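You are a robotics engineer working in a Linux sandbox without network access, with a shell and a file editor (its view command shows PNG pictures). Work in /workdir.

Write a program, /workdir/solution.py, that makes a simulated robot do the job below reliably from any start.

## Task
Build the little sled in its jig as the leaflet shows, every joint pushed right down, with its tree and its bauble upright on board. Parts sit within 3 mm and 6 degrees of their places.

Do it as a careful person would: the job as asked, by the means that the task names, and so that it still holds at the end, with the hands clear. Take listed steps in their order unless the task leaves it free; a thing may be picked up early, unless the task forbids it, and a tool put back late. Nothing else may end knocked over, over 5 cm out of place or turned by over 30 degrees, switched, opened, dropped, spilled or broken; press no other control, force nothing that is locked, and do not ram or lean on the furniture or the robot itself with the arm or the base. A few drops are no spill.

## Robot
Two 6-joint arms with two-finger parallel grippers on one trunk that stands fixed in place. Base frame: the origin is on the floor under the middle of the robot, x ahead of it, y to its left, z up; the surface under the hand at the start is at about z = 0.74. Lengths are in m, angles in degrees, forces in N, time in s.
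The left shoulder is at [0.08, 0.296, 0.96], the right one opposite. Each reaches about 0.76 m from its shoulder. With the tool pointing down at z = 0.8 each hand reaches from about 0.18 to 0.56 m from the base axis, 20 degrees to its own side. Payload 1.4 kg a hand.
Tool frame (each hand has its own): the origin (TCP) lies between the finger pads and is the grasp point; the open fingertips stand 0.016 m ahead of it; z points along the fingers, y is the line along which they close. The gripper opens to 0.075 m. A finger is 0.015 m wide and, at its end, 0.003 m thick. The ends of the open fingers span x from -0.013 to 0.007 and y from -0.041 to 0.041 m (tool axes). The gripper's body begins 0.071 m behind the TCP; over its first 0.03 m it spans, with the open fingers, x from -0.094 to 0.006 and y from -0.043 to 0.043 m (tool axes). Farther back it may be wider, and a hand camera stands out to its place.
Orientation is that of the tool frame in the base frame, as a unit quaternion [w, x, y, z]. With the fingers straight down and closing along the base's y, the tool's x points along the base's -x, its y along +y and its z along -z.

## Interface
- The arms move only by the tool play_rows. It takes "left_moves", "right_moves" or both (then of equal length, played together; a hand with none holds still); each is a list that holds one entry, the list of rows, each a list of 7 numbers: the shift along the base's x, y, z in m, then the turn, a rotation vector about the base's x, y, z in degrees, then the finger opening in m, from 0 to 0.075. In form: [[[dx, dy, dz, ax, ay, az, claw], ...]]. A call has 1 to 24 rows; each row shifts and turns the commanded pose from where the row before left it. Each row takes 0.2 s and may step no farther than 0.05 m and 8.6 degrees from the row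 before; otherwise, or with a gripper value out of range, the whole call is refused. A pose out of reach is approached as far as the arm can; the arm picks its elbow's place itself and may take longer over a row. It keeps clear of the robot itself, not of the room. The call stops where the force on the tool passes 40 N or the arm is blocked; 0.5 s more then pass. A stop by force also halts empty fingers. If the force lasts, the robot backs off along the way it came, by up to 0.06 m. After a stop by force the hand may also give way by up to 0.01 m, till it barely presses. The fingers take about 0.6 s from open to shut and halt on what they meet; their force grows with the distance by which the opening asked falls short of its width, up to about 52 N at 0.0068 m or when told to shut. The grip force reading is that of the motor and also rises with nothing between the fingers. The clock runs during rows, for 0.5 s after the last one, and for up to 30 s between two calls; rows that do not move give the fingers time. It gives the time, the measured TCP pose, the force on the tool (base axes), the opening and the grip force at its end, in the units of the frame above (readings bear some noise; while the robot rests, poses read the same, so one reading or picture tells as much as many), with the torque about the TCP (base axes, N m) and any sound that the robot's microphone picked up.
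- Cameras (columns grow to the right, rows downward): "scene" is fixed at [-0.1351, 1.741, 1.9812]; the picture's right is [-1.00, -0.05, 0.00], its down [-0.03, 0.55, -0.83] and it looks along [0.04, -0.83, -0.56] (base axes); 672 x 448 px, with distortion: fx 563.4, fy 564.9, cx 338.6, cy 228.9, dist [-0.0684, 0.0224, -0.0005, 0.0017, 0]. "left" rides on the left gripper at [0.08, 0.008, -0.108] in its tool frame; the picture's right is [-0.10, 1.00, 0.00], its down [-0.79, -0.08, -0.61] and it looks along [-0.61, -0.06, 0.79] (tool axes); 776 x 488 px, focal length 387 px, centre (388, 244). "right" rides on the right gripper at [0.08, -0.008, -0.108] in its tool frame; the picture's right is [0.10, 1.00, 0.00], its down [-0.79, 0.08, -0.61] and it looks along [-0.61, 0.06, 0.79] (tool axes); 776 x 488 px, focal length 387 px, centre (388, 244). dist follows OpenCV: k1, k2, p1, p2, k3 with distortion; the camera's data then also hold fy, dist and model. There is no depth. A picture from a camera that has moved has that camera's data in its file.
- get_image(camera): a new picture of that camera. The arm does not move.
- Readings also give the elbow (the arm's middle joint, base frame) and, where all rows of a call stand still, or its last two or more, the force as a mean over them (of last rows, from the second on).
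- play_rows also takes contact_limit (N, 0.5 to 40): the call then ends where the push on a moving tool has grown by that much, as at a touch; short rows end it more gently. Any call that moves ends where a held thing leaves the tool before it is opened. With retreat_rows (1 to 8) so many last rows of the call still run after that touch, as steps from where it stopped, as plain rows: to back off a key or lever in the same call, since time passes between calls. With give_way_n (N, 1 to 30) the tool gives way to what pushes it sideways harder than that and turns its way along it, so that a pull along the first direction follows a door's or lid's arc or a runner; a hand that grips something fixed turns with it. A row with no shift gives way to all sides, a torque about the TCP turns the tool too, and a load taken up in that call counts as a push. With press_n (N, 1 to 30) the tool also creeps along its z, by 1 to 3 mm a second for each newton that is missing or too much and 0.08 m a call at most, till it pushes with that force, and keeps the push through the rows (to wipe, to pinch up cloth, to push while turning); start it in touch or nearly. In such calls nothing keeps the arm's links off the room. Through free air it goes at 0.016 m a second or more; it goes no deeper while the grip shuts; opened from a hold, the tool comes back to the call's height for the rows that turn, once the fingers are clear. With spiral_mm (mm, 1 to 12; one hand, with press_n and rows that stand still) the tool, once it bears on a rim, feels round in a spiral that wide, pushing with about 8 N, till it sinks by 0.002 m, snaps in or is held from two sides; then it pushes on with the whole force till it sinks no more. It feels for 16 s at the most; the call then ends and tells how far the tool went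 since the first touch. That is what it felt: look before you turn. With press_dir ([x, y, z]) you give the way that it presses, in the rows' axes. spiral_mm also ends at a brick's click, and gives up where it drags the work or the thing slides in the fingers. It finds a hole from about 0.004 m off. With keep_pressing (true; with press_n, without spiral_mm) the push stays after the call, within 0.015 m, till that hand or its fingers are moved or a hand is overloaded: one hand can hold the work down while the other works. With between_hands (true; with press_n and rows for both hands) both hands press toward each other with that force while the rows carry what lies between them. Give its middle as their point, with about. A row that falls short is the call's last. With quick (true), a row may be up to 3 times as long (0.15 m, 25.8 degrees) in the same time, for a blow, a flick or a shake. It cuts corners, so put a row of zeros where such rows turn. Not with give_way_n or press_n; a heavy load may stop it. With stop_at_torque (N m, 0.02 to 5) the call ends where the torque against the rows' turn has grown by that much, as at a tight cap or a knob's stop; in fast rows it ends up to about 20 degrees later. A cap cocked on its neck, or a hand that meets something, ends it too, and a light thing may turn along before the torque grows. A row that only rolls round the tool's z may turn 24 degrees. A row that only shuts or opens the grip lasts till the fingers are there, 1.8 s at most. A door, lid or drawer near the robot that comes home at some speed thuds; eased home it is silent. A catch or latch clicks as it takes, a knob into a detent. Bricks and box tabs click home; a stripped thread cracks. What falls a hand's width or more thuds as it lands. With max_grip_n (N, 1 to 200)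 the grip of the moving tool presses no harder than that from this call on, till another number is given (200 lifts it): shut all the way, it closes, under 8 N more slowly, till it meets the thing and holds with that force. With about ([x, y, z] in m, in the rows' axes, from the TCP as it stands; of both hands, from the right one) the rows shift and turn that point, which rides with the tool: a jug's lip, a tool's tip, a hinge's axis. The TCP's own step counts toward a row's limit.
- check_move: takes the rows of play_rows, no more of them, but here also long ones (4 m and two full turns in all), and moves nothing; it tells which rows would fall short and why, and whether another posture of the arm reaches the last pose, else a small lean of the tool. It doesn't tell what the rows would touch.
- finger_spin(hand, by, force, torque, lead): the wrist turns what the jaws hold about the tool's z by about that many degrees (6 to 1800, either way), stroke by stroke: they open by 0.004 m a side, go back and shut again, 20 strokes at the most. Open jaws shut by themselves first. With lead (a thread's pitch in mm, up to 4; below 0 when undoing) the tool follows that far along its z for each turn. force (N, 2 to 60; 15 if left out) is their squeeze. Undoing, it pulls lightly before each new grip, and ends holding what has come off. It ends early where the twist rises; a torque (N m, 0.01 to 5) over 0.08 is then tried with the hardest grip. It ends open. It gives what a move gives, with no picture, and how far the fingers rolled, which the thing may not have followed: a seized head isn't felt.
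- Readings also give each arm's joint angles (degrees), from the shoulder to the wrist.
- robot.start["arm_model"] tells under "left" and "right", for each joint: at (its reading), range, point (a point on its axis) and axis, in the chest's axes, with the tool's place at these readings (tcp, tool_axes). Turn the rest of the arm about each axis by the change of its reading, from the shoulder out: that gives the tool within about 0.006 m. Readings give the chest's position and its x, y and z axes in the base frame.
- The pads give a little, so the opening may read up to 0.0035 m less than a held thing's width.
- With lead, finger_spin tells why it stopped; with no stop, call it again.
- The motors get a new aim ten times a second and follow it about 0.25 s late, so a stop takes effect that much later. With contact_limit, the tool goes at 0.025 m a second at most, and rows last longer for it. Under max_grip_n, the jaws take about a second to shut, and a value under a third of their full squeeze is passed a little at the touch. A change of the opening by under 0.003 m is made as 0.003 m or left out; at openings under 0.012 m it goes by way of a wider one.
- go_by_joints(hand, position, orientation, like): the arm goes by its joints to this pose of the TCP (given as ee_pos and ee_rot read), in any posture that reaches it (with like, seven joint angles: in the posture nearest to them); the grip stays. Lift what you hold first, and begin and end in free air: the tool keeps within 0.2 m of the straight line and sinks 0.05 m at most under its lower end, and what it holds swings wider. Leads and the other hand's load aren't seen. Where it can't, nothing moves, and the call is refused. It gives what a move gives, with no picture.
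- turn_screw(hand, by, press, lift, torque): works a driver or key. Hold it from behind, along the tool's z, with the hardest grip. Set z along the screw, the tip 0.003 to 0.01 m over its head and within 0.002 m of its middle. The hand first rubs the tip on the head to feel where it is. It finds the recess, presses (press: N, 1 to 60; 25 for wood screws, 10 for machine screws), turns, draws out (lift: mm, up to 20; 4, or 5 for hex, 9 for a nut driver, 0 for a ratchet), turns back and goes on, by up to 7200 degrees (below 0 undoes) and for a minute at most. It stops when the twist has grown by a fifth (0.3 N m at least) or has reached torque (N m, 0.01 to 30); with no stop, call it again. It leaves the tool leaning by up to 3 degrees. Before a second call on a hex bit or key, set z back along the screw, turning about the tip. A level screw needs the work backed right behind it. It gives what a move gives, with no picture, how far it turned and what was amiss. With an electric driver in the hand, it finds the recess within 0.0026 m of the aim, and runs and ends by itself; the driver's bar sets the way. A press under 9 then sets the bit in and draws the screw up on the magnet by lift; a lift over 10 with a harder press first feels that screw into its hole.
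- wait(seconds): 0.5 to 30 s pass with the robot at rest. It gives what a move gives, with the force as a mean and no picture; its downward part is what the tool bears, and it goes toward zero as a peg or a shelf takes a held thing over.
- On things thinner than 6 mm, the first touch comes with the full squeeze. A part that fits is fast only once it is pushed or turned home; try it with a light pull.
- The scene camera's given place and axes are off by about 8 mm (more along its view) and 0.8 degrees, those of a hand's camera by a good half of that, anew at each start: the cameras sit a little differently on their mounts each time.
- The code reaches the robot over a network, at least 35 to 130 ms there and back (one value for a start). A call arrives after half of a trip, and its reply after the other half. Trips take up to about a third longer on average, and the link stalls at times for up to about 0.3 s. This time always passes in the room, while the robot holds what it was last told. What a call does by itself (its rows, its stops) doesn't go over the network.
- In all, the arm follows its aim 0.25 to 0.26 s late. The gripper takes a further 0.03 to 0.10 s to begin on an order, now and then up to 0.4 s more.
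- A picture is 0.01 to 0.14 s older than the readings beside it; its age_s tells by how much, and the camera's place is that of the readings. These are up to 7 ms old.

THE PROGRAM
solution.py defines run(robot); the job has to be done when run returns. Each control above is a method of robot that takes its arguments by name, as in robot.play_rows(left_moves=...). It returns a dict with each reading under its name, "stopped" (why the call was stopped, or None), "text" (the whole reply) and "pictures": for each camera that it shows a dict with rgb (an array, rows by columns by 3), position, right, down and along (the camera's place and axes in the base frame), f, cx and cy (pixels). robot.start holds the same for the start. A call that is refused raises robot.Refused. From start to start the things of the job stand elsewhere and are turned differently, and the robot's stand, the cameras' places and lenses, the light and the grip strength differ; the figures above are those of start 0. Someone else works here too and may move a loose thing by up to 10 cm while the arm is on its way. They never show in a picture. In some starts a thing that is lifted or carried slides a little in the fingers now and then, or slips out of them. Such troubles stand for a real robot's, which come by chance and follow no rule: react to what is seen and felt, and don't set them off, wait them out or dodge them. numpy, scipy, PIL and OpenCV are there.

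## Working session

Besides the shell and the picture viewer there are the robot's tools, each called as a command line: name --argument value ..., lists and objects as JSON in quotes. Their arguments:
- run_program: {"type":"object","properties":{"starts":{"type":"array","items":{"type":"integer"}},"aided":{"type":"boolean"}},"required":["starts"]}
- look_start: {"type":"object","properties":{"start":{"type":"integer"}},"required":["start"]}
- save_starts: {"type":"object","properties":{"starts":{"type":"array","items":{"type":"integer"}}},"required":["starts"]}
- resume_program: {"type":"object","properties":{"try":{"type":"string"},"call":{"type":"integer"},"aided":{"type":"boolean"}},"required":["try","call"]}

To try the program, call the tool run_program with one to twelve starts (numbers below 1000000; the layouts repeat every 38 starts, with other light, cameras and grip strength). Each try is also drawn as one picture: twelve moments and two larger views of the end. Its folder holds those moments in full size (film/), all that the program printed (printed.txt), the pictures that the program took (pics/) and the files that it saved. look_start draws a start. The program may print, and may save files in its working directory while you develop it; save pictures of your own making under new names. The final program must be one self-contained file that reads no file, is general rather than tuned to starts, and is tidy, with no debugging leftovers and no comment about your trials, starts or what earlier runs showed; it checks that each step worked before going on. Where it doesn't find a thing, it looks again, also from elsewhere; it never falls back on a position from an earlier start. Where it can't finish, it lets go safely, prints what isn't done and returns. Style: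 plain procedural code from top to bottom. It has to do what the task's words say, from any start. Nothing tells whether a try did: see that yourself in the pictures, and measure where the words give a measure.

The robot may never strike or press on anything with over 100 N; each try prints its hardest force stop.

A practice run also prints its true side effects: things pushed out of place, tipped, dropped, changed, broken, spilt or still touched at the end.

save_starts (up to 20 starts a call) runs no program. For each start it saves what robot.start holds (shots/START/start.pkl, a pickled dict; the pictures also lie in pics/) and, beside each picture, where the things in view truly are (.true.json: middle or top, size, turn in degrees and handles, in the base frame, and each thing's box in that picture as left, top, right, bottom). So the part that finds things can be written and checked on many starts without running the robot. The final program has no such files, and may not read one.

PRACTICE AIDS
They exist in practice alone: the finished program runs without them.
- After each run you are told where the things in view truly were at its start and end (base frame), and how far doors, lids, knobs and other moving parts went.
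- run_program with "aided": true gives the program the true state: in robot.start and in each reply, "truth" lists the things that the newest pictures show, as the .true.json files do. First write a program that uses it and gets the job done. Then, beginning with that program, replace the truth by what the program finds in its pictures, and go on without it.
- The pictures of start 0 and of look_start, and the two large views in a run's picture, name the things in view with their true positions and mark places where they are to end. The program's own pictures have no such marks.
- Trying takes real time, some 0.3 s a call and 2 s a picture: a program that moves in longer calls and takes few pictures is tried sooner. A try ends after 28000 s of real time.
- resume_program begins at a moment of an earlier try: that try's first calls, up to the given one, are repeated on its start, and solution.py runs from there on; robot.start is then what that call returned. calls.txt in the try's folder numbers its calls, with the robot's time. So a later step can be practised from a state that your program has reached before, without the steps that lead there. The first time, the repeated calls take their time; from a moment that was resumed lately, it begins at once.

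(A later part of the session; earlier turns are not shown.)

```bash
cd /workdir; cat src/p8_hands.py; cat src/p9_job.py
```

```text
# ---------------------------------------------------------------- watching the work

STILL, LOOSE, IN_HAND = spread(0.7, 0.4, 0.3, 0.2), spread(5, 4, 1, 1.5), np.array([2 * MM, 0.4 * MM, 2 * MM, 1, 3, 1])
ON_SLED = spread(1.2, 0.8)


def observe(hands, point, doubts={}, stages=NEAR):
    """Takes new pictures and fits the things around a point; those in doubts may be off by so much."""
    views = [look(hand) for hand in hands]
    names = [name for name, thing in THINGS.items() if name != "leaflet" and
             (name in doubts or distance_to(thing["shape"], place_of(name), point[None], 0.2)[0] < 0.13)]
    for name in names:
        THINGS[name]["sd"] = doubts.get(name, FIXED if name == "jig" else ON_SLED if name in STATE["built"] else STILL)
    result = fit(views, names, stages)
    count = sum(n for name, (_, n) in result.items() if not THINGS[name]["hand"])
    if sum(share * n for name, (share, n) in result.items() if not THINGS[name]["hand"]) > 0.55 * count > 15:
        for view in views:
            learn(view)
    if "bauble" in doubts:
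        thing, T = THINGS["bauble"], capped(place_of("bauble"), views, 30)
        thing.update({"in_hand": inv(ARMS[thing["hand"]]["T"]) @ T} if thing["hand"] else {"T": T})
    STATE["latest"] = views
    return result


def watch(hand, point, poses):
    """Puts the other hand where it sees a point from the side, out of the way of this hand's poses."""
    other = other_than(hand)
    busy = np.concatenate([arm_balls(hand, posture_for(hand, T)) for T in poses])
    seen = apply(inv(ARMS[other]["T"] @ ARMS[other]["camera"]), point)
    if 0.2 < seen[2] < 0.42 and abs(seen[0]) < 0.45 * seen[2] and -0.5 < seen[1] / seen[2] < -0.12 \
            and ball_gap(arm_balls(other), busy) > ARM_GAP:
        return HANDS
    bearing = heading(STATE["base"][:, 0]) + (70 if other == "right" else -70)
    for T in islice(viewpoints(other, point, bearing, 33, busy), 3):
        if travel(other, T, False):
            return HANDS
    if ball_gap(arm_balls(other), busy) < ARM_GAP:
        travel(other, parking_pose(other), False)
    return (hand,)


# ---------------------------------------------------------------- taking and setting down

SQUEEZE = {"tree": 15, "bauble": 12}


def lifted(hand, T, way, height):
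    """T moved along a way by so much, or by as much as the arm can reach."""
    poses = np.array([shifted(T, way * h) for h in np.linspace(height, 0, 12)])
    return poses[np.argmax(rough_joints(hand, poses)[1] > 2)]


def holding(hand):
    arm = ARMS[hand]
    return arm["width"] > 0.5 * arm["pinch"] and arm["squeeze"] > 2


def take_hold(hand, name):
    """Enters that the fingers have shut on a thing, which centres it between them."""
    arm, thing, pinch = ARMS[hand], THINGS[name], ARMS[hand]["grasp"]
    miss = twist_of(inv(arm["T"]) @ thing["T"] @ pinch)
    thing.update(hand=hand, in_hand=twist(miss * (1, 0, 1, 0, 1, 0)) @ inv(pinch))
    arm["holds"] = name


def let_go(hand):
    """Takes the load off the arm, opens the fingers and draws them out."""
    arm = ARMS[hand]
    play(hand, [arm["read"]], stride=0.01)
    if arm["holds"]:
        THINGS[arm["holds"]].update(T=place_of(arm["holds"]), hand=None)
    arm["holds"] = None
    play(hand, [], claw=arm["width"] + CLAW_ROOM, rest=4, max_grip_n=200)
    start, way = arm["T"], way_out(arm["T"])
    settle(hand, lifted(hand, start, way, 0.006), tries=1)
    glide(hand, lifted(hand, start, way, HOVER), stride=0.012)


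def pick(name, move):
    """Takes a thing with the planned grasp and lifts it. Returns what went wrong, if anything did."""
    hand, thing = move["hand"], THINGS[name]
    arm, thing["T"] = ARMS[hand], move["from"]
    arm.update(grasp=move["grasp"], pinch=move["width"])
    grip = lambda out: lifted(hand, thing["T"] @ move["grasp"], way_out(thing["T"] @ move["grasp"]), out)
    play(hand, [], claw=move["width"] + CLAW_ROOM, rest=1)
    if not travel(hand, grip(HOVER)):
        return "no way"
    for i, out in enumerate((0.02, 0, 0, 0)):
        share, count = observe([hand], thing["T"][:3, 3], {name: LOOSE if out else spread(1.5, 1.5, 0.7, 0.7)},
                               WIDE if out else NEAR)[name]
        note("pick", name, "%.2f/%d" % (share, count), mm(gap(move["from"], thing["T"])), mm(gap(grip(0), arm["T"])))
        if out and (share < GOOD.get(thing["kind"], 0.65) - 0.1 or not alike(thing["kind"], thing["T"], move["from"], 0.012)):
            return "moved"
        if norm(gap(arm["T"], grip(0))[:3]) < MM:
            break
        steps = (0.02, 0.01, 0) if i == 1 else (out,)
        if any(settle(hand, grip(step), MM if step else 0.6 * MM) for step in steps):
            break
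    if norm(gap(arm["T"], grip(0))[:3]) > 3 * MM:
        let_go(hand)
        return "blocked"
    play(hand, [], claw=0, rest=7, max_grip_n=SQUEEZE.get(thing["kind"], 200))
    note("width", arm["width"], arm["squeeze"])
    if not -6 * MM < arm["width"] - move["width"] < 3 * MM:
        let_go(hand)
        return "missed"
    take_hold(hand, name)
    start = arm["T"]
    settle(hand, shifted(start, UP * 0.008), tries=1)
    glide(hand, lifted(hand, start, UP, HOVER), stride=0.012)
    return None if holding(hand) else "dropped"


def touch_down(hand, grip):
    """Lowers the grip toward its goal in small steps till something holds it up."""
    arm = ARMS[hand]
    for _ in range(20):
        target = max(arm["T"][2, 3] - grip[2, 3] - 3 * MM, -1.5 * MM)
        stopped = settle(hand, shifted(grip, UP * target), 0.7 * MM, 2)
        if stopped or arm["T"][2, 3] - grip[2, 3] - target > 1.3 * MM or target < -MM:
            break
    note("down", mm(gap(grip, arm["T"])))


def bear(hand, grip, point, load, rock=np.zeros(3), stir=0.0):
    """Bears on a point with a load (N) while the grip, above its goal, rocks once about that point
    (a rotation vector) and the load's level part goes round a circle."""
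    offset, aims = UP * (ARMS[hand]["T"][2, 3] - grip[2, 3]), []
    for x, y in (arc(0, 0, 1, 45, 360, 8) if stir else []) + [(0, 0)]:
        T = pose(point + offset, turn(*(rock * y + UP * 0.7 * norm(rock) * x))) @ pose(-point) @ grip
        aims.append(loaded_aim(hand, T, load + stir * np.array([y, x, 0]), point + offset))
    return play(hand, aims, rest=1, stride=0.03 if stir else 0.012)


def steered(hand, grip, load, force):
    """The next load: so much downward, and sideways what brings the grip back over its goal."""
    side = load[:2] + 0.12 * (grip[:2, 3] - ARMS[hand]["T"][:2, 3]) / MM
    return np.r_[side.clip(-0.8 - 0.15 * force, 0.8 + 0.15 * force), -force]


def ease_off(hand, grip, point, load):
    offset = UP * (ARMS[hand]["T"][2, 3] - grip[2, 3])
    play(hand, [loaded_aim(hand, shifted(grip, offset), load * share, point + offset) for share in (0.5, 0.05)], stride=0.012)


# How a part goes in: the height (mm) at which it may first touch and that under which it has found its way,
# the force with which it may feel for that and the most that takes it home, and how it is rocked.
FITS = {"runner": (8, 5.5, 4, 7, 0.6 * Y), "bearer": (20, 17, 4, 20, 1.6 * X), "backrest": (20, 17, 4, 20, 1.6 * X),
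        "wide slat": (10, 8.3, 4, 20, 1.0 * Y), "narrow slat": (10, 8.3, 4, 20, 1.0 * Y), "tow bar": (15, 11, 3, 8, 1.2 * X),
        "tree": (11, 8.5, 3, 8, 1.5 * Y), "bauble": (6, 4, 1.5, 1.5, 0 * Y)}
FLEX = 0.1


def insert(hand, name, goal, square):
    """Sets the held part into its joints at the goal and rocks it home, drawing the work square on the way.
    Returns the height (mm) at which it stopped."""
    arm, thing = ARMS[hand], THINGS[name]
    _, found, feel, drive, rock = FITS[thing["kind"]]
    grip, load, force, needed, stalls = goal @ inv(thing["in_hand"]), np.zeros(3), 1.5, 0, 0
    height = lambda: (arm["T"][2, 3] - grip[2, 3]) / MM - FLEX * load[2]
    touch_down(hand, grip)
    for _ in range(40):
        before = height()
        place = square if before < found - 3 else goal
        grip, point = place @ inv(thing["in_hand"]), apply(place, JOINT_LEVEL[thing["kind"]])
        load = steered(hand, grip, load, force)
        stopped = bear(hand, grip, point, load, rock * (0.4 if before < 1 else 1), 0.25 + 0.15 * stalls * (before > found))
        note("  F", load, mm(gap(grip, arm["T"]))[:3], "h %.1f" % height(), arm["force"], stopped or "")
        if before - height() > 1:
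            needed, stalls = force, 0
            continue
        limit = feel if height() > found else drive if height() > 1.2 else min(drive, needed + 4)
        stalls += 1
        if stopped or force >= limit and stalls > (5 if height() > found else 2):
            break
        force = min(1.1 * force + 1, limit)
    result = height()
    ease_off(hand, grip, point, load)
    return result


JOINT_LEVEL = {"runner": (0.03, 0, 0), "bearer": UP * 0.01, "backrest": UP * 0.01, "wide slat": UP * 0, "narrow slat": UP * 0,
               "tow bar": UP * 0, "tree": UP * 0, "bauble": UP * 0}


def put(name, move, goal_now):
    """Carries the held thing over its place, measures it there and sets it in. Returns what went wrong."""
    hand, thing = move["hand"], THINGS[name]
    arm, entry = ARMS[hand], FITS[thing["kind"]][0] * MM if move["final"] else 2 * MM
    grip = lambda height: lifted(hand, goal_now() @ inv(thing["in_hand"]), UP, height)
    if not travel(hand, grip(entry + 0.02)):
        return "no way"
    point = apply(goal_now(), middle_of(thing["kind"]))
    hands = watch(hand, point, [grip(0), grip(HOVER)])
    for i in range(5):
        before = thing["in_hand"]
        share, count = observe(hands, point, {name: IN_HAND / (1 + i)}, NEAR if i else WIDE)[name]
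        miss = gap(shifted(goal_now(), UP * (entry + 2.5 * MM)), place_of(name))
        note("over", name, "%.2f/%d" % (share, count), "slid", mm(gap(before, thing["in_hand"])), "miss", mm(miss))
        if not holding(hand):
            return "dropped"
        if i and norm(miss[:2]) < 0.6 * MM:
            break
        settle(hand, grip(entry + 2.5 * MM))
    keep(name + " over")
    if move["final"]:
        insert(hand, name, goal_now(), move["to"])
        observe(hands, point, {name: IN_HAND})
        note("in", mm(gap(move["to"], place_of(name))))
        keep(name + " in")
    else:
        touch_down(hand, grip(0))
    let_go(hand)
    observe(hands, point, {name: spread(2, 2)})
    return None


def pressing_pose(point):
    """The hand and the pose with which shut fingertips best press on a point."""
    options = []
    for hand, yaw, lean in product(HANDS, range(-120, 121, 30), (5, 15, 25, 35, 45)):
        R = STATE["base"][:3, :3] @ turn(z=yaw) @ turn(y=-lean) @ DOWNWARD
        T = pose(point - R @ (0.005, 0, 0.016), R)
        margin = rough_joints(hand, np.array([T, shifted(T, UP * 0.025)]))[1].min()
        if margin > 3 and clearance(moved_balls(shifted(T, UP * 4 * MM), gripper_balls(0))) > MM:
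            options.append((8 / margin + (lean / 25) ** 2 + abs(yaw) / 200, hand, T))
    return min(options, key=lambda option: option[0], default=(0, None, None))[1:]


def press(name, spot, force):
    """Presses on a spot of a built part with the fingertips."""
    point = lambda: apply(THINGS[name]["T"], spot)
    hand, T = pressing_pose(point())
    if not hand:
        return
    tip, load = T[:3, 3] - point(), np.zeros(3)
    grip = lambda: pose(point() + tip, T[:3, :3])
    play(hand, [], claw=0, rest=1, max_grip_n=20)
    hands = watch(hand, point(), [T, shifted(T, UP * HOVER)])
    if not travel(hand, lifted(hand, T, UP, 0.025)):
        return
    for height in (8 * MM, 3 * MM):
        observe(hands, point())
        settle(hand, shifted(grip(), UP * height))
    settle(hand, shifted(grip(), -UP * MM), tries=2)
    for step in np.arange(2, force + 1, 2):
        load = steered(hand, grip(), load, step)
        stopped = bear(hand, grip(), point(), load)
        note("  P", load, mm(gap(grip(), ARMS[hand]["T"]))[:3], stopped or "")
        if stopped or norm(gap(grip(), ARMS[hand]["T"])[:2]) > 7 * MM:
            break
    ease_off(hand, grip(), point(), load)
    glide(hand, lifted(hand, grip(), UP, HOVER), stride=0.012)

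# ---------------------------------------------------------------- the job

STEPS = [("runner", at(0, -GAUGE, 8)), ("runner", at(0, GAUGE, 8)), ("bearer", at(POST, 0, 38)), ("bearer", at(-POST, 0, 38)),
         ("wide slat", at(0, 0, 60)), ("narrow slat", at(0, -PEG, 60)), ("narrow slat", at(0, PEG, 60)),
         ("backrest", at(BACK_POST, 0, 38)), ("tow bar", at(FORK, 0, 64)), ("tree", at(TREE_HOLE, 0, 55)),
         ("bauble", at(BAUBLE_HOLE, 0, 86))]
CARRIED_BY = {"bearer": ("runner", Y * GAUGE), "backrest": ("runner", Y * GAUGE), "tow bar": ("runner", Y * GAUGE),
              "wide slat": ("bearer", X * POST), "narrow slat": ("bearer", X * POST),
              "tree": ("wide slat", X * 10), "bauble": ("wide slat", X * 10)}


def nearest_twin(kind, T, other):
    poses = twins(kind, T)
    return poses[np.argmax(np.einsum("nij,ij->n", poses[:, :3, :3], other[:3, :3]))]


def drift_of(kind, place):
    """How the joints for a part stand off their drawn places, as a level move of the world."""
    if kind not in CARRIED_BY:
        return at(-2.5)
    carrier, half = CARRIED_BY[kind]
    joints, moved = place[:3, 3] + UP * 0.01 + np.array([half, -half]) * MM, []
    for joint in joints:
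        name = min((n for n in STATE["built"] if THINGS[n]["kind"] == carrier), key=lambda n: norm(STATE["built"][n][:3, 3] - joint))
        drawn = nearest_twin(carrier, STATE["built"][name], THINGS[name]["T"])
        moved.append(apply(THINGS[name]["T"] @ inv(drawn), joint))
    R = turn(z=heading(moved[0] - moved[1]) - heading(half))
    return pose((np.mean(moved, 0) - R @ joints.mean(0)) * (1, 1, 0), R)


def drawn_place(name):
    return nearest_twin(THINGS[name]["kind"], STATE["built"][name], THINGS[name]["T"])


# The spots of a built part on which it is pressed down.
SPOTS = {"runner": [(-20, 0, 12), (71, 0, 12)], "bearer": [(0, -29, 22), (0, 29, 22)], "backrest": [(0, -22, 77.5), (0, 22, 77.5)],
         "wide slat": [(-40, 0, 6), (40, 0, 6)], "narrow slat": [(-38, 0, 6), (38, 0, 6)],
         "tow bar": [(0, -25, 6.6), (0, 25, 6.6)]}


def inspect():
    """Measures the sled. Returns the spots with how far they stand proud, the proudest first."""
    middle = np.array([0, 0, 0.05])
    result = observe(HANDS, middle, {name: spread(1.5, 2) for name in STATE["built"]}, WIDE[1:])
    proud = []
    for order, (name, place) in enumerate(STATE["built"].items()):
        for spot in np.reshape(SPOTS.get(THINGS[name]["kind"], []), (-1, 3)) * MM:
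            spot = apply(inv(drawn_place(name)) @ place, spot)
            proud.append(((apply(THINGS[name]["T"], spot) - apply(drawn_place(name), spot))[2], name, spot))
    note("sled", *["%s%s(%s|%.1f)" % (n[0], n[-1], " ".join("%.1f" % x for x in mm(gap(drawn_place(n), THINGS[n]["T"]))), result[n][0]) for n in STATE["built"]])
    return sorted(proud, key=lambda entry: -entry[0])


def press_down():
    """Presses on the sled till every joint is right down. Returns the part that will not go down, if one won't."""
    for force in (10, 12, 14, 16, 18, 20, None):
        height, name, spot = inspect()[0]
        if height < 1.1 * MM:
            return None
        if force:
            note("press", name, spot / MM, height / MM)
            press(name, spot, force)
    return name


def do_step(kind, place):
    name = min((n for n in names_of(kind) if n not in STATE["built"]), key=lambda n: norm(THINGS[n]["T"][:3, 3] - place[:3, 3]))
    for attempt in range(4):
        goals = [(place, 0)] + [(place @ pose(R=turn(y=a)), 2 - 0.7 * a) for a in (-4, -8, -12, -16) if kind == "backrest"]
        move = plan_move(name, goals, 0)
        note(name, "plan", move and (move["hand"], move["final"], "%.1f" % move["cost"], "%.0f" % (move["width"] / MM)), move and mm(twist_of(move["to"] @ move["grasp"] @ pose(R=DOWNWARD))))
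        if not move:
            return False
        trouble = pick(name, move) or put(name, move, lambda: (drift_of(kind, place) if move["final"] else at()) @ move["to"])
        if trouble:
            note("TROUBLE", trouble)
            return False
        if move["final"]:
            STATE["built"][name] = place
            stuck = press_down()
            keep(name + " end")
            return not stuck
    return False
```

```bash
cd /workdir; cat src/p1_shapes.py | sed -n 1,200p
```

```text
"""Builds the little sled in its jig, in the order of the leaflet.

The hand cameras do all the measuring: the edges of known shapes are fitted to their pictures,
which places the hands, the loose parts and the part in the fingers relative to the jig.
World frame: the origin is on the table under the sled's deck, x to the sled's rear, z up.
Lengths are in metres (shapes are drawn in millimetres), angles in degrees.
"""
from itertools import islice, product

import cv2
import numpy as np
from scipy.linalg import block_diag
from scipy.optimize import least_squares
from scipy.spatial import cKDTree
from scipy.spatial.distance import cdist
from scipy.spatial.transform import Rotation

MM = 0.001
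UP = np.array([0.0, 0.0, 1.0])


# ---------------------------------------------------------------- poses

def turn(x=0.0, y=0.0, z=0.0):
    """Rotation matrix for a rotation vector in degrees."""
    return Rotation.from_rotvec([x, y, z], degrees=True).as_matrix()


def turn_of(R):
    return Rotation.from_matrix(R).as_rotvec(degrees=True)


def pose(p=(0, 0, 0), R=np.eye(3)):
    T = np.eye(4)
    T[:3, :3], T[:3, 3] = R, p
    return T


def at(x=0.0, y=0.0, z=0.0, yaw=0.0):
    """Level pose from millimetres and degrees."""
    return pose(np.array([x, y, z]) * MM, turn(z=yaw))


def inv(T):
    return np.linalg.inv(T)


def apply(T, points):
    return np.asarray(points) @ T[:3, :3].T + T[:3, 3]


def twist(v):
    """Pose for a small shift (m) and turn (degrees)."""
    return pose(v[:3], turn(*v[3:]))


def twist_of(T):
    return np.r_[T[:3, 3], turn_of(T[:3, :3])]


def shifted(T, shift):
    return pose(T[:3, 3] + shift, T[:3, :3])


def gap(A, B):
    """Shift and turn, in the outer axes, that take pose A to pose B."""
    return np.r_[B[:3, 3] - A[:3, 3], turn_of(B[:3, :3] @ A[:3, :3].T)]


def between(A, B, share):
    d = gap(A, B) * share
    return pose(A[:3, 3] + d[:3], turn(*d[3:]) @ A[:3, :3])


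def norm(v):
    return np.linalg.norm(v, axis=-1)


def unit(v):
    return v / (norm(v)[..., None] + 1e-12)


def heading(v):
    return np.degrees(np.arctan2(v[1], v[0]))


def spread(shift, angle, lift=None, tilt=None):
    """Standard deviations of a pose, from millimetres and degrees."""
    lift, tilt = shift if lift is None else lift, angle if tilt is None else tilt
    return np.array([shift * MM, shift * MM, lift * MM, tilt, tilt, angle]) + 1e-7


# ---------------------------------------------------------------- shapes
# A shape holds points on its edges, each with the edge's direction, the normals and finishes of
# its two faces and its kind, and a list of solids for occlusion and clearance.

BOARD, BOARD_SIDE, PLY, BURNT, RED, BLUE, YARN, GOLD, BLACK, PAPER = range(10)
TONE = np.array([0.7, 0.4, 0.55, 0.25, 0.55, 0.2, 0.55, 0.55, 0.2, 0.9])
RIDGE, GROOVE, SMOOTH = range(3)
AXES = {"z": np.eye(3), "y": turn(x=90), "x": np.array([[0.0, 0, 1], [1, 0, 0], [0, 1, 0]])}
CELLS_PER_MM = 4


def arc(x, y, radius, start, end, count, radius_y=None):
    a = np.radians(np.linspace(start, end, count))
    return list(zip(x + radius * np.cos(a), y + (radius_y or radius) * np.sin(a)))


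def disc(x, y, radius):
    return arc(x, y, radius, 0, 345, 24)


def rectangle(x, y, length, width, radius=0):
    corners = ((1, 1, 0), (-1, 1, 90), (-1, -1, 180), (1, -1, 270))
    return [point for sx, sy, a in corners
            for point in arc(x + sx * (length / 2 - radius), y + sy * (width / 2 - radius), radius, a, a + 90,
                             5 if radius else 1)]


def edge_rows(start, end, normal_a, normal_b, kind, finish_a, finish_b, step=2.0):
    start, end = np.array(start, float), np.array(end, float)
    count = int(norm(end - start) / step + 0.7)
    return [[*(start + (i + 0.5) / count * (end - start)), *unit(end - start), *normal_a, *normal_b,
             kind, finish_a, finish_b] for i in range(count)]


def make_shape(rows, solids=(), axis="z"):
    rows, A = np.array(rows).reshape(-1, 15), AXES[axis]
    return {"point": rows[:, :3] @ A.T * MM, "along": rows[:, 3:6] @ A.T, "a": rows[:, 6:9] @ A.T,
            "b": rows[:, 9:12] @ A.T, "kind": rows[:, 12].astype(int), "finish": rows[:, 13:].astype(int),
            "solids": list(solids)}


def solid(rings, low, high, axis="z"):
    """An extruded outline with holes, as a map of the signed distance to that outline."""
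    rings = [np.array(ring, float) for ring in rings]
    corner, far = rings[0].min(0) - 1, rings[0].max(0) + 1
    mask = np.zeros(((far - corner)[::-1] * CELLS_PER_MM + 2).astype(int), np.uint8)
    cv2.fillPoly(mask, [np.round((ring - corner) * CELLS_PER_MM * 16).astype(np.int32) for ring in rings], 1, shift=4)
    depth = cv2.distanceTransform(1 - mask, cv2.DIST_L2, 5) - cv2.distanceTransform(mask, cv2.DIST_L2, 5)
    return {"T": pose(R=AXES[axis]), "low": np.r_[corner, low] * MM, "high": np.r_[far, high] * MM,
            "depth": depth * (MM / CELLS_PER_MM)}


def prism(outline, low, high, axis, face, side, holes=(), ends=(0, 1), walls=True, filled=True):
    rows = []
    for index, ring in enumerate([outline, *holes]):
        P = np.array(ring, float)
        if (cv2.contourArea(P.astype(np.float32), True) > 0) == (index > 0):
            P = P[::-1]
        Q = np.roll(P, -1, 0)
        along = np.c_[unit(Q - P), np.zeros(len(P))]
        out = np.cross(along, UP)
        for i in range(len(P)):
            for end in ends:
                z = (low, high)[end]
                rows += edge_rows([*P[i], z], [*Q[i], z], UP * (2 * end - 1), out[i], RIDGE, face, side)
            if walls:
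                kind = SMOOTH if along[i] @ along[i - 1] > 0.85 else RIDGE if out[i - 1] @ along[i] < 0 else GROOVE
                rows += edge_rows([*P[i], low], [*P[i], high], out[i - 1], out[i], kind, side, side)
    return make_shape(rows, [solid([outline, *holes], low, high, axis)] if filled else [], axis)


def cone(low, high, radius_low, radius_high, finish, ends=(0, 1), slices=1):
    rows, ring = [], np.c_[arc(0, 0, 1, 0, 350, 36), np.zeros(36)]
    out = unit(unit(ring + np.roll(ring, -1, 0)) + UP * (radius_low - radius_high) / (high - low))
    rims = ring * radius_low + UP * low, ring * radius_high + UP * high
    for i in range(36):
        rows += edge_rows(rims[0][i], rims[1][i], out[i - 1], out[i], SMOOTH, finish, finish)
        for end in ends:
            rows += edge_rows(rims[end][i], rims[end][(i + 1) % 36], UP * (2 * end - 1), out[i], RIDGE, finish, finish,
                              step=1.5)
    z = np.linspace(low, high, slices + 1)
    radii = np.interp((z[1:] + z[:-1]) / 2, (low, high), (radius_low, radius_high))
    return make_shape(rows, [solid([disc(0, 0, r)], z[i], z[i + 1]) for i, r in enumerate(radii)])


def joined(*shapes):
    shape = {key: np.concatenate([s[key] for s in shapes]) for key in shapes[0] if key != "solids"}
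    return {**shape, "solids": [body for s in shapes for body in s["solids"]]}


def board(outline, height, holes=()):
    return joined(prism(outline, 0, height, "z", BOARD, BOARD_SIDE, holes, ends=(1,), walls=False),
                  prism(outline, 0, height, "z", BOARD_SIDE, PLY, ends=(0,), walls=False, filled=False))


def notch(middle, mouth, bottom):
    lip = mouth + 2.1 * np.sign(bottom - mouth)
    return [(middle + 6.2, mouth), (middle + 4.15, lip), (middle + 4.15, bottom),
            (middle - 4.15, bottom), (middle - 4.15, lip), (middle - 6.2, mouth)]


POST, BACK_POST, FORK, GAUGE, PEG = 52.5, 89.5, -115.5, 40.0, 42.0
TREE_HOLE, BAUBLE_HOLE, BALL = -28.0, 20.0, 22.5
FEET = [(55, 0), *notch(GAUGE, 0, 10), *notch(-GAUGE, 0, 10), (-55, 0)]


def runner_shape():
    outline = [(BACK_POST + 12.6, 0)]
```

```bash
cd /workdir; cat src/p3_arms.py; cat dev/aid.py; cat exp/e13.py exp/e14.py exp/e8.py
```

```text
# ---------------------------------------------------------------- the arms
# Joints: turn, shoulder, elbow, wrist pitch, wrist side, roll. An arm's readings miss the true grip
# by a "bias" that a Kalman filter learns from the pictures: a shift of the shoulder, a twist of the
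# tool, joint offsets, sag under gravity and a passing error in each joint.

SHOULDERS = {"left": np.array([0.06, 0.3, 0.96]), "right": np.array([0.06, -0.3, 0.96])}
LINKS = np.array([(0, 0, 0), (0.02, 0, 0), (0, 0, 0.264), (0.245, 0, 0.06), (0.074, 0, 0), (0, 0, 0)])
JOINT_AXES = np.eye(3)[[2, 1, 1, 1, 2, 0]]
JOINT_SIGNS = {"left": (-1, 1, 1, 1, 1, -1), "right": (1, 1, 1, 1, -1, 1)}
TOOL = pose((0.1663, 0, -0.044), turn(y=90))
LIMITS = np.array([(-140, 140), (-88, 118), (-62, 85), (-88, 88), (-88, 88), (-118, 118)])
STIFFNESS = np.array([80, 80, 80, 10, 10, 10])
FRICTION = np.array([0.08, 0.2, 0.1, 0.15, 0.15, 0.15])
DEAD_BAND = np.array([0.03, 0.03, 0.03, 0.06, 0.06, 0.15])
SHIFT, TWIST, OFFSET, SAG, PASSING = slice(0, 3), slice(3, 9), slice(9, 15), slice(15, 21), slice(21, 27)
BIAS_SD = np.r_[[0.008] * 3, [0.005] * 3, [2.0] * 3, 1.5, [1.0] * 5, [0.3] * 6, [0.15] * 3, [0.3] * 3]


def joint_frames(hand, q):
    frames = [pose(SHOULDERS[hand])]
    for link, R in zip(LINKS, Rotation.from_rotvec(JOINT_AXES * q[:, None], degrees=True).as_matrix()):
        frames.append(frames[-1] @ pose(link, R))
    return np.array(frames[1:] + [frames[-1] @ TOOL])


def joints_for(hand, T):
    """Joint angles for tool poses in the base frame, and how many degrees the tightest joint has left."""
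    W = T @ inv(TOOL)
    x, y, z = np.moveaxis(W[..., :3, 3] - SHOULDERS[hand], -1, 0)
    yaw = np.arctan2(y, x)
    c, s = np.cos(yaw)[..., None], np.sin(yaw)[..., None]
    ahead, aside = c * W[..., 0, :3] + s * W[..., 1, :3], c * W[..., 1, :3] - s * W[..., 0, :3]
    pitch = np.arctan2(-W[..., 2, 0], ahead[..., 0])
    out, up = np.hypot(x, y) - LINKS[1, 0] - LINKS[4, 0] * np.cos(pitch), z + LINKS[4, 0] * np.sin(pitch)
    upper, fore = norm(LINKS[2:4])
    bend = np.arccos(((out ** 2 + up ** 2 - upper ** 2 - fore ** 2) / (2 * upper * fore)).clip(-1, 1))
    shoulder = np.arctan2(out, up) - np.arctan2(fore * np.sin(bend), upper + fore * np.cos(bend))
    elbow = bend - np.arctan2(LINKS[3, 0], LINKS[3, 2])
    q = np.degrees(np.stack([yaw, shoulder, elbow, pitch - shoulder - elbow, np.arcsin(aside[..., 0].clip(-1, 1)),
                             np.arctan2(-aside[..., 2], aside[..., 1])], -1))
    return q, np.minimum(q - LIMITS[:, 0], LIMITS[:, 1] - q).min(-1)


def joint_errors(hand, q, bias):
    frames = joint_frames(hand, q)
    masses = ((2, 1.0, frames[2, :3, 3]), (3, 0.8, frames[3, :3, 3]), (6, 0.8, apply(frames[5], (0.06, 0, 0))))
    load = [sum(mass * np.cross(p - frames[i, :3, 3], -9.8 * UP) @ frames[i, :3, :3] @ JOINT_AXES[i]
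                for last, mass, p in masses if i < last) for i in range(6)]
    return bias[OFFSET] + bias[SAG] * load + bias[PASSING]


def true_pose(hand, q, bias):
    T = joint_frames(hand, q + joint_errors(hand, q, bias))[-1]
    return STATE["base"] @ shifted(T, bias[SHIFT]) @ twist(bias[TWIST])


def rough_joints(hand, T):
    """Joints and their margin for world poses of the grip, with the joint errors of the present posture."""
    arm = ARMS[hand]
    q, margin = joints_for(hand, pose(-arm["bias"][SHIFT]) @ inv(STATE["base"]) @ T @ inv(twist(arm["bias"][TWIST])))
    q = q - joint_errors(hand, arm["joints"], arm["bias"])
    return q, np.minimum(margin, np.minimum(q - LIMITS[:, 0], LIMITS[:, 1] - q).min(-1))


def posture_for(hand, T):
    """What the joints read when the grip is at the world pose T."""
    arm, q = ARMS[hand], rough_joints(hand, T)[0]
    return q + joint_errors(hand, arm["joints"], arm["bias"]) - joint_errors(hand, q, arm["bias"])


def reading_for(hand, T):
    return joint_frames(hand, posture_for(hand, T))[-1]


def bias_rows(hand, q):
    bias = ARMS[hand]["bias"]
    back = inv(true_pose(hand, q, bias))
    return np.array([twist_of(back @ true_pose(hand, q, bias + step)) / step.max() for step in np.diag(BIAS_SD) / 20]).T


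def learn(view):
    """Takes the fitted pose of a view's hand into its arm's bias."""
    hand, arm = view["hand"], ARMS[view["hand"]]
    J = bias_rows(hand, view["joints"])
    prior = J @ arm["covariance"] @ J.T
    gain = arm["covariance"] @ J.T @ inv(prior)
    for _ in range(2):
        arm["bias"] = arm["bias"] + gain @ twist_of(inv(true_pose(hand, view["joints"], arm["bias"])) @ view["T"])
    arm["covariance"] = arm["covariance"] - gain @ (prior - view["covariance"]) @ gain.T
    arm["T"] = true_pose(hand, arm["joints"], arm["bias"])


def forget(hand, q_before, q):
    """The passing errors fade as the arm moves."""
    arm, kept = ARMS[hand], np.ones(len(BIAS_SD))
    kept[PASSING] = np.exp(-(norm(q - q_before) + 0.3) / 20)
    arm["bias"] = arm["bias"] * kept
    arm["covariance"] = arm["covariance"] * np.outer(kept, kept) + np.diag((1 - kept ** 2) * BIAS_SD ** 2)


def take_readings(reply):
    for hand, arm in ARMS.items():
        q = (np.delete(reply[hand + "_joint angles"], 2) - (0, 0, 90, 0, 90, 0)) * JOINT_SIGNS[hand]
        read = pose(reply[hand + "_ee_pos"], joint_frames(hand, q)[-1, :3, :3])
        q = joints_for(hand, read)[0]
        forget(hand, arm.get("joints", q), q)
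        arm.update(read=read, joints=q, T=true_pose(hand, q, arm["bias"]), width=reply[hand + "_width"],
                   squeeze=reply[hand + "_finger_force"],
                   force=STATE["base"][:3, :3] @ reply[hand + "_contact_force"])


def set_up(robot):
    SHAPES.update(make_shapes())
    STATE.update(robot=robot, base=pose(-TABLE * UP))
    for hand in HANDS:
        ARMS[hand] = {"bias": np.zeros(len(BIAS_SD)), "covariance": np.diag(BIAS_SD ** 2), "claw": OPEN,
                      "holds": None, "adrift": False}
    take_readings(robot.start)
    for hand, arm in ARMS.items():
        picture = robot.start["pictures"][hand]
        axes = Rotation.from_matrix(np.array([picture[key] for key in ("right", "down", "along")]).T).as_matrix()
        arm.update(aim=arm["read"], camera=inv(arm["read"]) @ pose(picture["position"], axes))


def expect(view):
    """Puts a view where its arm's readings and bias say that it was taken."""
    arm, J = ARMS[view["hand"]], bias_rows(view["hand"], view["joints"])
    view["T"] = true_pose(view["hand"], view["joints"], arm["bias"])
    view["prior"] = view["covariance"] = J @ arm["covariance"] @ J.T
    return view


def look(hand):
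    return expect(make_view(hand, STATE["robot"].get_image(camera=hand)["pictures"][hand]))


# ---------------------------------------------------------------- moving

TABLE, OPEN = 0.74, 0.075


def play(hand, aims, claw=None, rest=0, stride=0.045, swing=8.0, **options):
    """Takes the commanded pose (base frame) through the aims. Returns why it fell short, if it did."""
    arm, rows = ARMS[hand], []
    arm["claw"] = arm["claw"] if claw is None else float(np.clip(claw, 0, OPEN))
    for aim in aims:
        step = gap(arm["aim"], aim)
        count = int(max(norm(step[:3]) / stride, norm(step[3:]) / swing)) + 1
        rows += [[*step / count, arm["claw"]]] * count
        arm["aim"] = aim
    rows = np.array(rows + [[0] * 6 + [arm["claw"]]] * rest).tolist()
    for first in range(0, len(rows), 24):
        reply = STATE["robot"].play_rows(**{hand + "_moves": [rows[first:first + 24]]}, **options)
        take_readings(reply)
        if reply["stopped"] or "out of reach" in reply["text"]:
            arm["aim"], arm["adrift"] = arm["read"], not reply["stopped"]
            return reply["stopped"] or "out of reach"
    return None


def glide(hand, T, **options):
    return play(hand, [reading_for(hand, T)], **options)


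def swing_through(hand, postures):
    """Moves the joints evenly from posture to posture, pausing at each."""
    start, aims = joints_for(hand, ARMS[hand]["aim"])[0], []
    for end in postures:
        steps = np.linspace(start, end, int(abs(end - start).max() / 5) + 2)
        aims += [joint_frames(hand, q)[-1] for q in (*steps[1:], end)]
        start = end
    return play(hand, aims)


def nudge(hand, T):
    """Moves the command by what the joints still lack of the posture for T, and a little more where they turn back."""
    arm = ARMS[hand]
    miss, lead = posture_for(hand, T) - arm["joints"], joints_for(hand, arm["aim"])[0] - arm["joints"]
    way = np.sign(miss) * (abs(miss) > DEAD_BAND)
    lead = np.where(way * lead < FRICTION * abs(way), (lead + way * FRICTION) / 2, lead)
    return play(hand, [joint_frames(hand, arm["joints"] + lead + miss * np.where(abs(miss) > 0.6, 1, 0.8))[-1]], rest=1, stride=0.015)


def settle(hand, T, within=0.6 * MM, tries=6):
    """Glides to T and works off what the joints' friction leaves."""
    for _ in range(tries):
        stopped = nudge(hand, T)
        if stopped or norm(gap(ARMS[hand]["T"], T)[:3] * (1, 1, 0.6)) < within:
            return stopped
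    return None


def loaded_aim(hand, T, force, point):
    """The command under which the arm, held at T, bears on a point with a force (both in the world frame)."""
    bias, q = ARMS[hand]["bias"], posture_for(hand, T)
    frames = STATE["base"] @ pose(bias[SHIFT]) @ joint_frames(hand, q + joint_errors(hand, q, bias))[:6]
    torque = (np.cross(point - frames[:, :3, 3], force) * np.einsum("ijk,ik->ij", frames[:, :3, :3], JOINT_AXES)).sum(1)
    return joint_frames(hand, q + np.degrees(torque / STIFFNESS))[-1]

# ================= development aids (not in the final program)
import pickle, time
LOG = []
np.set_printoptions(suppress=True, linewidth=170)
def mm(v): v=np.array(v,float); return np.r_[v[:3]*1000, v[3:]].round(2)
class Rec:
    def __init__(s, r): s.r = r; s.start = r.start; s.Refused = r.Refused; s.n = 0; s.truth = {}; LOG.append(dict(call='start', r={k: v for k, v in r.start.items() if k != 'pictures'}))
    def __getattr__(s, name):
        f = getattr(s.r, name)
        def g(**kw):
            r = f(**kw); s.n += 1
            LOG.append(dict(call=name, kw=kw, n=s.n, r={k: v for k, v in r.items() if k != 'pictures'}))
            if 'truth' in r: s.last_truth = r['truth']
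            return r
        return g
def dump(): pickle.dump(LOG, open('log.pkl', 'wb')); open('notes.txt', 'w').write('\n'.join(NOTES) + '\n')
NOTES = []
def note(*a):
    f = lambda x: '[' + ' '.join('%.1f' % v for v in x) + ']' if isinstance(x, np.ndarray) else '%.3g' % x if isinstance(x, float) else str(x)
    NOTES.append('%d ' % getattr(STATE.get('robot'), 'n', 0) + ' '.join(map(f, a)))
KIND = {'sled runner': ('runner', (-12.9, 0, 33.6)), 'cross bearer': ('bearer', (0, 0, 16)), 'backrest': ('backrest', (0, 0, 40)), 'narrow slat': ('narrow slat', (0, 0, 3)),
        'wide slat': ('wide slat', (0, 0, 3)), 'tow bar': ('tow bar', (0, 0, 0)), 'small bauble': ('bauble', (0, 0, 9.5)), 'mini yarn tree': ('tree', (0, 0, 37.5)), 'slotted rack': ('rack', (0, 0, 5.5))}
def truth_poses(truth):
    out = []
    for t in (truth['things'] if isinstance(truth, dict) else truth):
        if t['name'] in KIND:
            kind, c = KIND[t['name']]
            out.append((kind, pose(t['centre'], turn(z=t['yaw'] + 90)) @ at(*-np.array(c, float)), t))
    return out
def aided_world(robot):
    P = truth_poses(robot.start['truth'])
    back = [T for k, T, t in P if k == 'backrest'][0]
    J = back @ at(-52.9, -261, -4)
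    STATE['base'] = inv(J)
    take_readings(robot.start)
    add_thing('jig', 'jig', np.eye(4), spread(0, 0))
    count = {}
    for k, T, t in P:
        count[k] = count.get(k, 0) + 1
        name = k + (' %d' % count[k] if k in ('runner', 'bearer', 'narrow slat') else '')
        add_thing(name, k, STATE['base'] @ T, spread(3, 1, 0.5, 0.5))
def overlay(view, name=None, names=None, crop=None, zoom=1):
    im = np.ascontiguousarray(np.clip(view['rgb'][..., ::-1] * 1.25, 0, 255).astype('u1'))
    im = cv2.resize(im, None, fx=zoom, fy=zoom, interpolation=cv2.INTER_CUBIC)
    C = inv(camera_of(view))
    scene = {n: (t['shape'], C @ place_of(n)) for n, t in THINGS.items()}
    for n in (names or scene):
        P, _, _ = visible_edges(view, *scene[n], [scene[m] for m in scene if m != n])
        for u, v in (pixels(view, P) + .5) * zoom: im[int(v), int(u)] = (0, 255, 0) if not THINGS[n]['hand'] else (255, 255, 0)
    P, _, _ = visible_edges(view, finger_shape(view['width']), inv(ARMS[view['hand']]['camera']), masked=False)
    for u, v in (pixels(view, P) + .5) * zoom: im[int(v), int(u)] = (0, 255, 255)
    if crop: im = im[crop[1] * zoom:crop[3] * zoom, crop[0] * zoom:crop[2] * zoom]
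    im = im[::-1, ::-1]
    if name: cv2.imwrite(name, im)
    return im
DOWN = np.diag([-1.0, 1, -1])
def tool(x, y, z, yaw=0, pitch=0, roll=0): return pose(np.array([x, y, z]) * MM, turn(z=yaw) @ turn(y=-pitch) @ turn(x=roll) @ DOWN)
def snap():
    LOG.append(dict(call='snap', arms={h: dict(a) for h, a in ARMS.items()}, base=STATE['base'], things={n: {k: v for k, v in t.items() if k != 'shape'} for n, t in THINGS.items()}, state={'built': dict(STATE.get('built', {}))}))
_look = look
def look(hand):
    snap(); v = _look(hand); LOG.append(dict(call='view', view={k: x for k, x in v.items() if k not in ('smooth', 'free', 'rgb')}, jpg=cv2.imencode('.png', v['rgb'])[1])); return v
def view_pose(h, target, az, el, dist, off=19):
    d = turn(z=az) @ turn(y=el) @ np.array([1., 0, 0])
    R = turn(z=az) @ turn(y=-(90 - el + off - 37.6)) @ DOWN
    return pose(np.array(target) * MM - d * dist * MM - R @ ARMS[h]['camera'][:3, 3], R)
def resume(robot, run, index=-1):
    import glob
    L = pickle.load(open(sorted(glob.glob('/workdir/runs/%03d_*' % run))[0] + '/log.pkl', 'rb'))
    if index > 0: L = L[:[i for i, e in enumerate(L) if e.get('n') == index + 1][0]]; index = -1
    s = [e for e in L if e['call'] == 'snap'][index]
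    SHAPES.update(make_shapes()); STATE.update(robot=robot, base=s['base']); STATE.update(s.get('state', {}))
    ARMS.update({h: dict(a) for h, a in s['arms'].items()})
    for n, t in s['things'].items(): THINGS[n] = {**t, 'shape': SHAPES[t['kind']]}
    for e in L[max(i for i, e in enumerate(L) if e is s):]:
        for h in HANDS:
            for row in e.get('kw', {}).get(h + '_moves', [[]])[0]:
                A = ARMS[h]['aim']; ARMS[h]['aim'] = pose(A[:3, 3] + row[:3], turn(*row[3:6]) @ A[:3, :3]); ARMS[h]['claw'] = row[6]
    take_readings(robot.wait(seconds=0.5))
def run(robot):
    robot = Rec(robot)
    try: go(robot)
    finally: snap(); dump()

def keep(tag):
    cv2.imwrite(tag.replace(' ', '_') + '.jpg', np.hstack([overlay(v) for v in STATE['latest']]))

def frame_state(hands, point, name, tag):
    arm = ARMS[THINGS[name]['hand'] or 'left']
    keepb = (arm['bias'].copy(), arm['covariance'].copy(), arm['T'].copy())
    arm['covariance'] = arm['covariance'] + np.diag(np.r_[[0.001 ** 2] * 3, np.zeros(24)])
    d = {n: spread(1.5, 2) for n in STATE['built']}
    if THINGS[name]['hand']: d[name] = IN_HAND / 2
    observe(hands, point, d, WIDE[1:])
    out = []
    for n in sorted(set(STATE['built']) | {name}):
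        T = place_of(n); k = THINGS[n]['kind']
        P = STATE['built'].get(n, STATE.get('place'))
        e = mm(gap(nearest_twin(k, P, T), T)).round(1); out.append('%s%s(%s)' % (n[0], n[-1], ' '.join('%.1f' % x for x in e[:5])))
    print('    ', tag, ' '.join(out))
    arm['bias'], arm['covariance'], arm['T'] = keepb
def old_views(run, count=14):
    import glob
    L = pickle.load(open(sorted(glob.glob('/workdir/runs/%03d_*' % run))[0] + '/log.pkl', 'rb')); out = []
    for e in [e for e in L if e['call'] == 'view'][:count]:
        v = dict(e['view']); v['rgb'] = cv2.imdecode(e['jpg'], 1); v['smooth'] = cv2.GaussianBlur(np.sqrt(v['rgb'].astype(np.float32) / 255), (0, 0), 0.7); mask_fingers(v); out.append(expect(v))
    return out
def go(robot):
    resume(robot,15,188); STATE['views']=old_views(15)
    STATE['built']={'runner 2':STEPS[0][1],'runner 1':STEPS[1][1]}
    for kind, place in STEPS[2:]:
        if not do_step(kind, place): break
    print(kind)
def go(robot):
    resume(robot,23,66); hand='left'; name='bearer 1'; arm=ARMS[hand]; thing=THINGS[name]
    STATE['place']=place=at(POST,0,38); point=apply(place,(0,0,0.010))
    grip=drift_of('bearer',place)@nearest_twin('bearer',place,place_of(name))@inv(thing['in_hand'])
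    def hold(fx,fy,F,waits=0,see=True):
        bear(hand,grip,point,np.array([fx,fy,-F])); hs=[mm(gap(grip,arm['T']))[2]]
        for _ in range(waits): take_readings(robot.wait(seconds=3)); hs.append(mm(gap(grip,arm['T']))[2])
        print((fx,fy,F),mm(gap(grip,arm['T']))[:2].round(1),np.round(hs,1),arm['force'].round(1),end='')
        frame_state(HANDS,point,name,'') if see else print()
    hold(0,0,0); hold(0,0,3,3); hold(0,0,5,3); hold(0,0,0)
    hold(1,0,0); hold(-1,0,0); hold(0,0,0,see=False); hold(0,.8,0); hold(0,-.8,0); hold(0,0,0)
    hold(0,0,3,1); hold(2,0,3,1); hold(-2,0,3,1); hold(0,1.5,3,1); hold(0,-1.5,3,1); hold(0,0,3,1)
    hold(2,0,3,1); hold(-2,0,3,1); hold(0,1.5,3,1); hold(0,-1.5,3,1); hold(0,0,0)
    for v in STATE['latest']: cv2.imwrite(v['hand']+'.png',overlay(v,zoom=3))
def go(robot):
    set_up(robot); STATE['built'] = {}; t0 = time.time()
    survey(); print('\n', time.time() - t0)
    for kind, place in STEPS:
        if not do_step(kind, place): break
        print('t', round(time.time() - t0), 'calls', robot.n)
    print('FIN')
```

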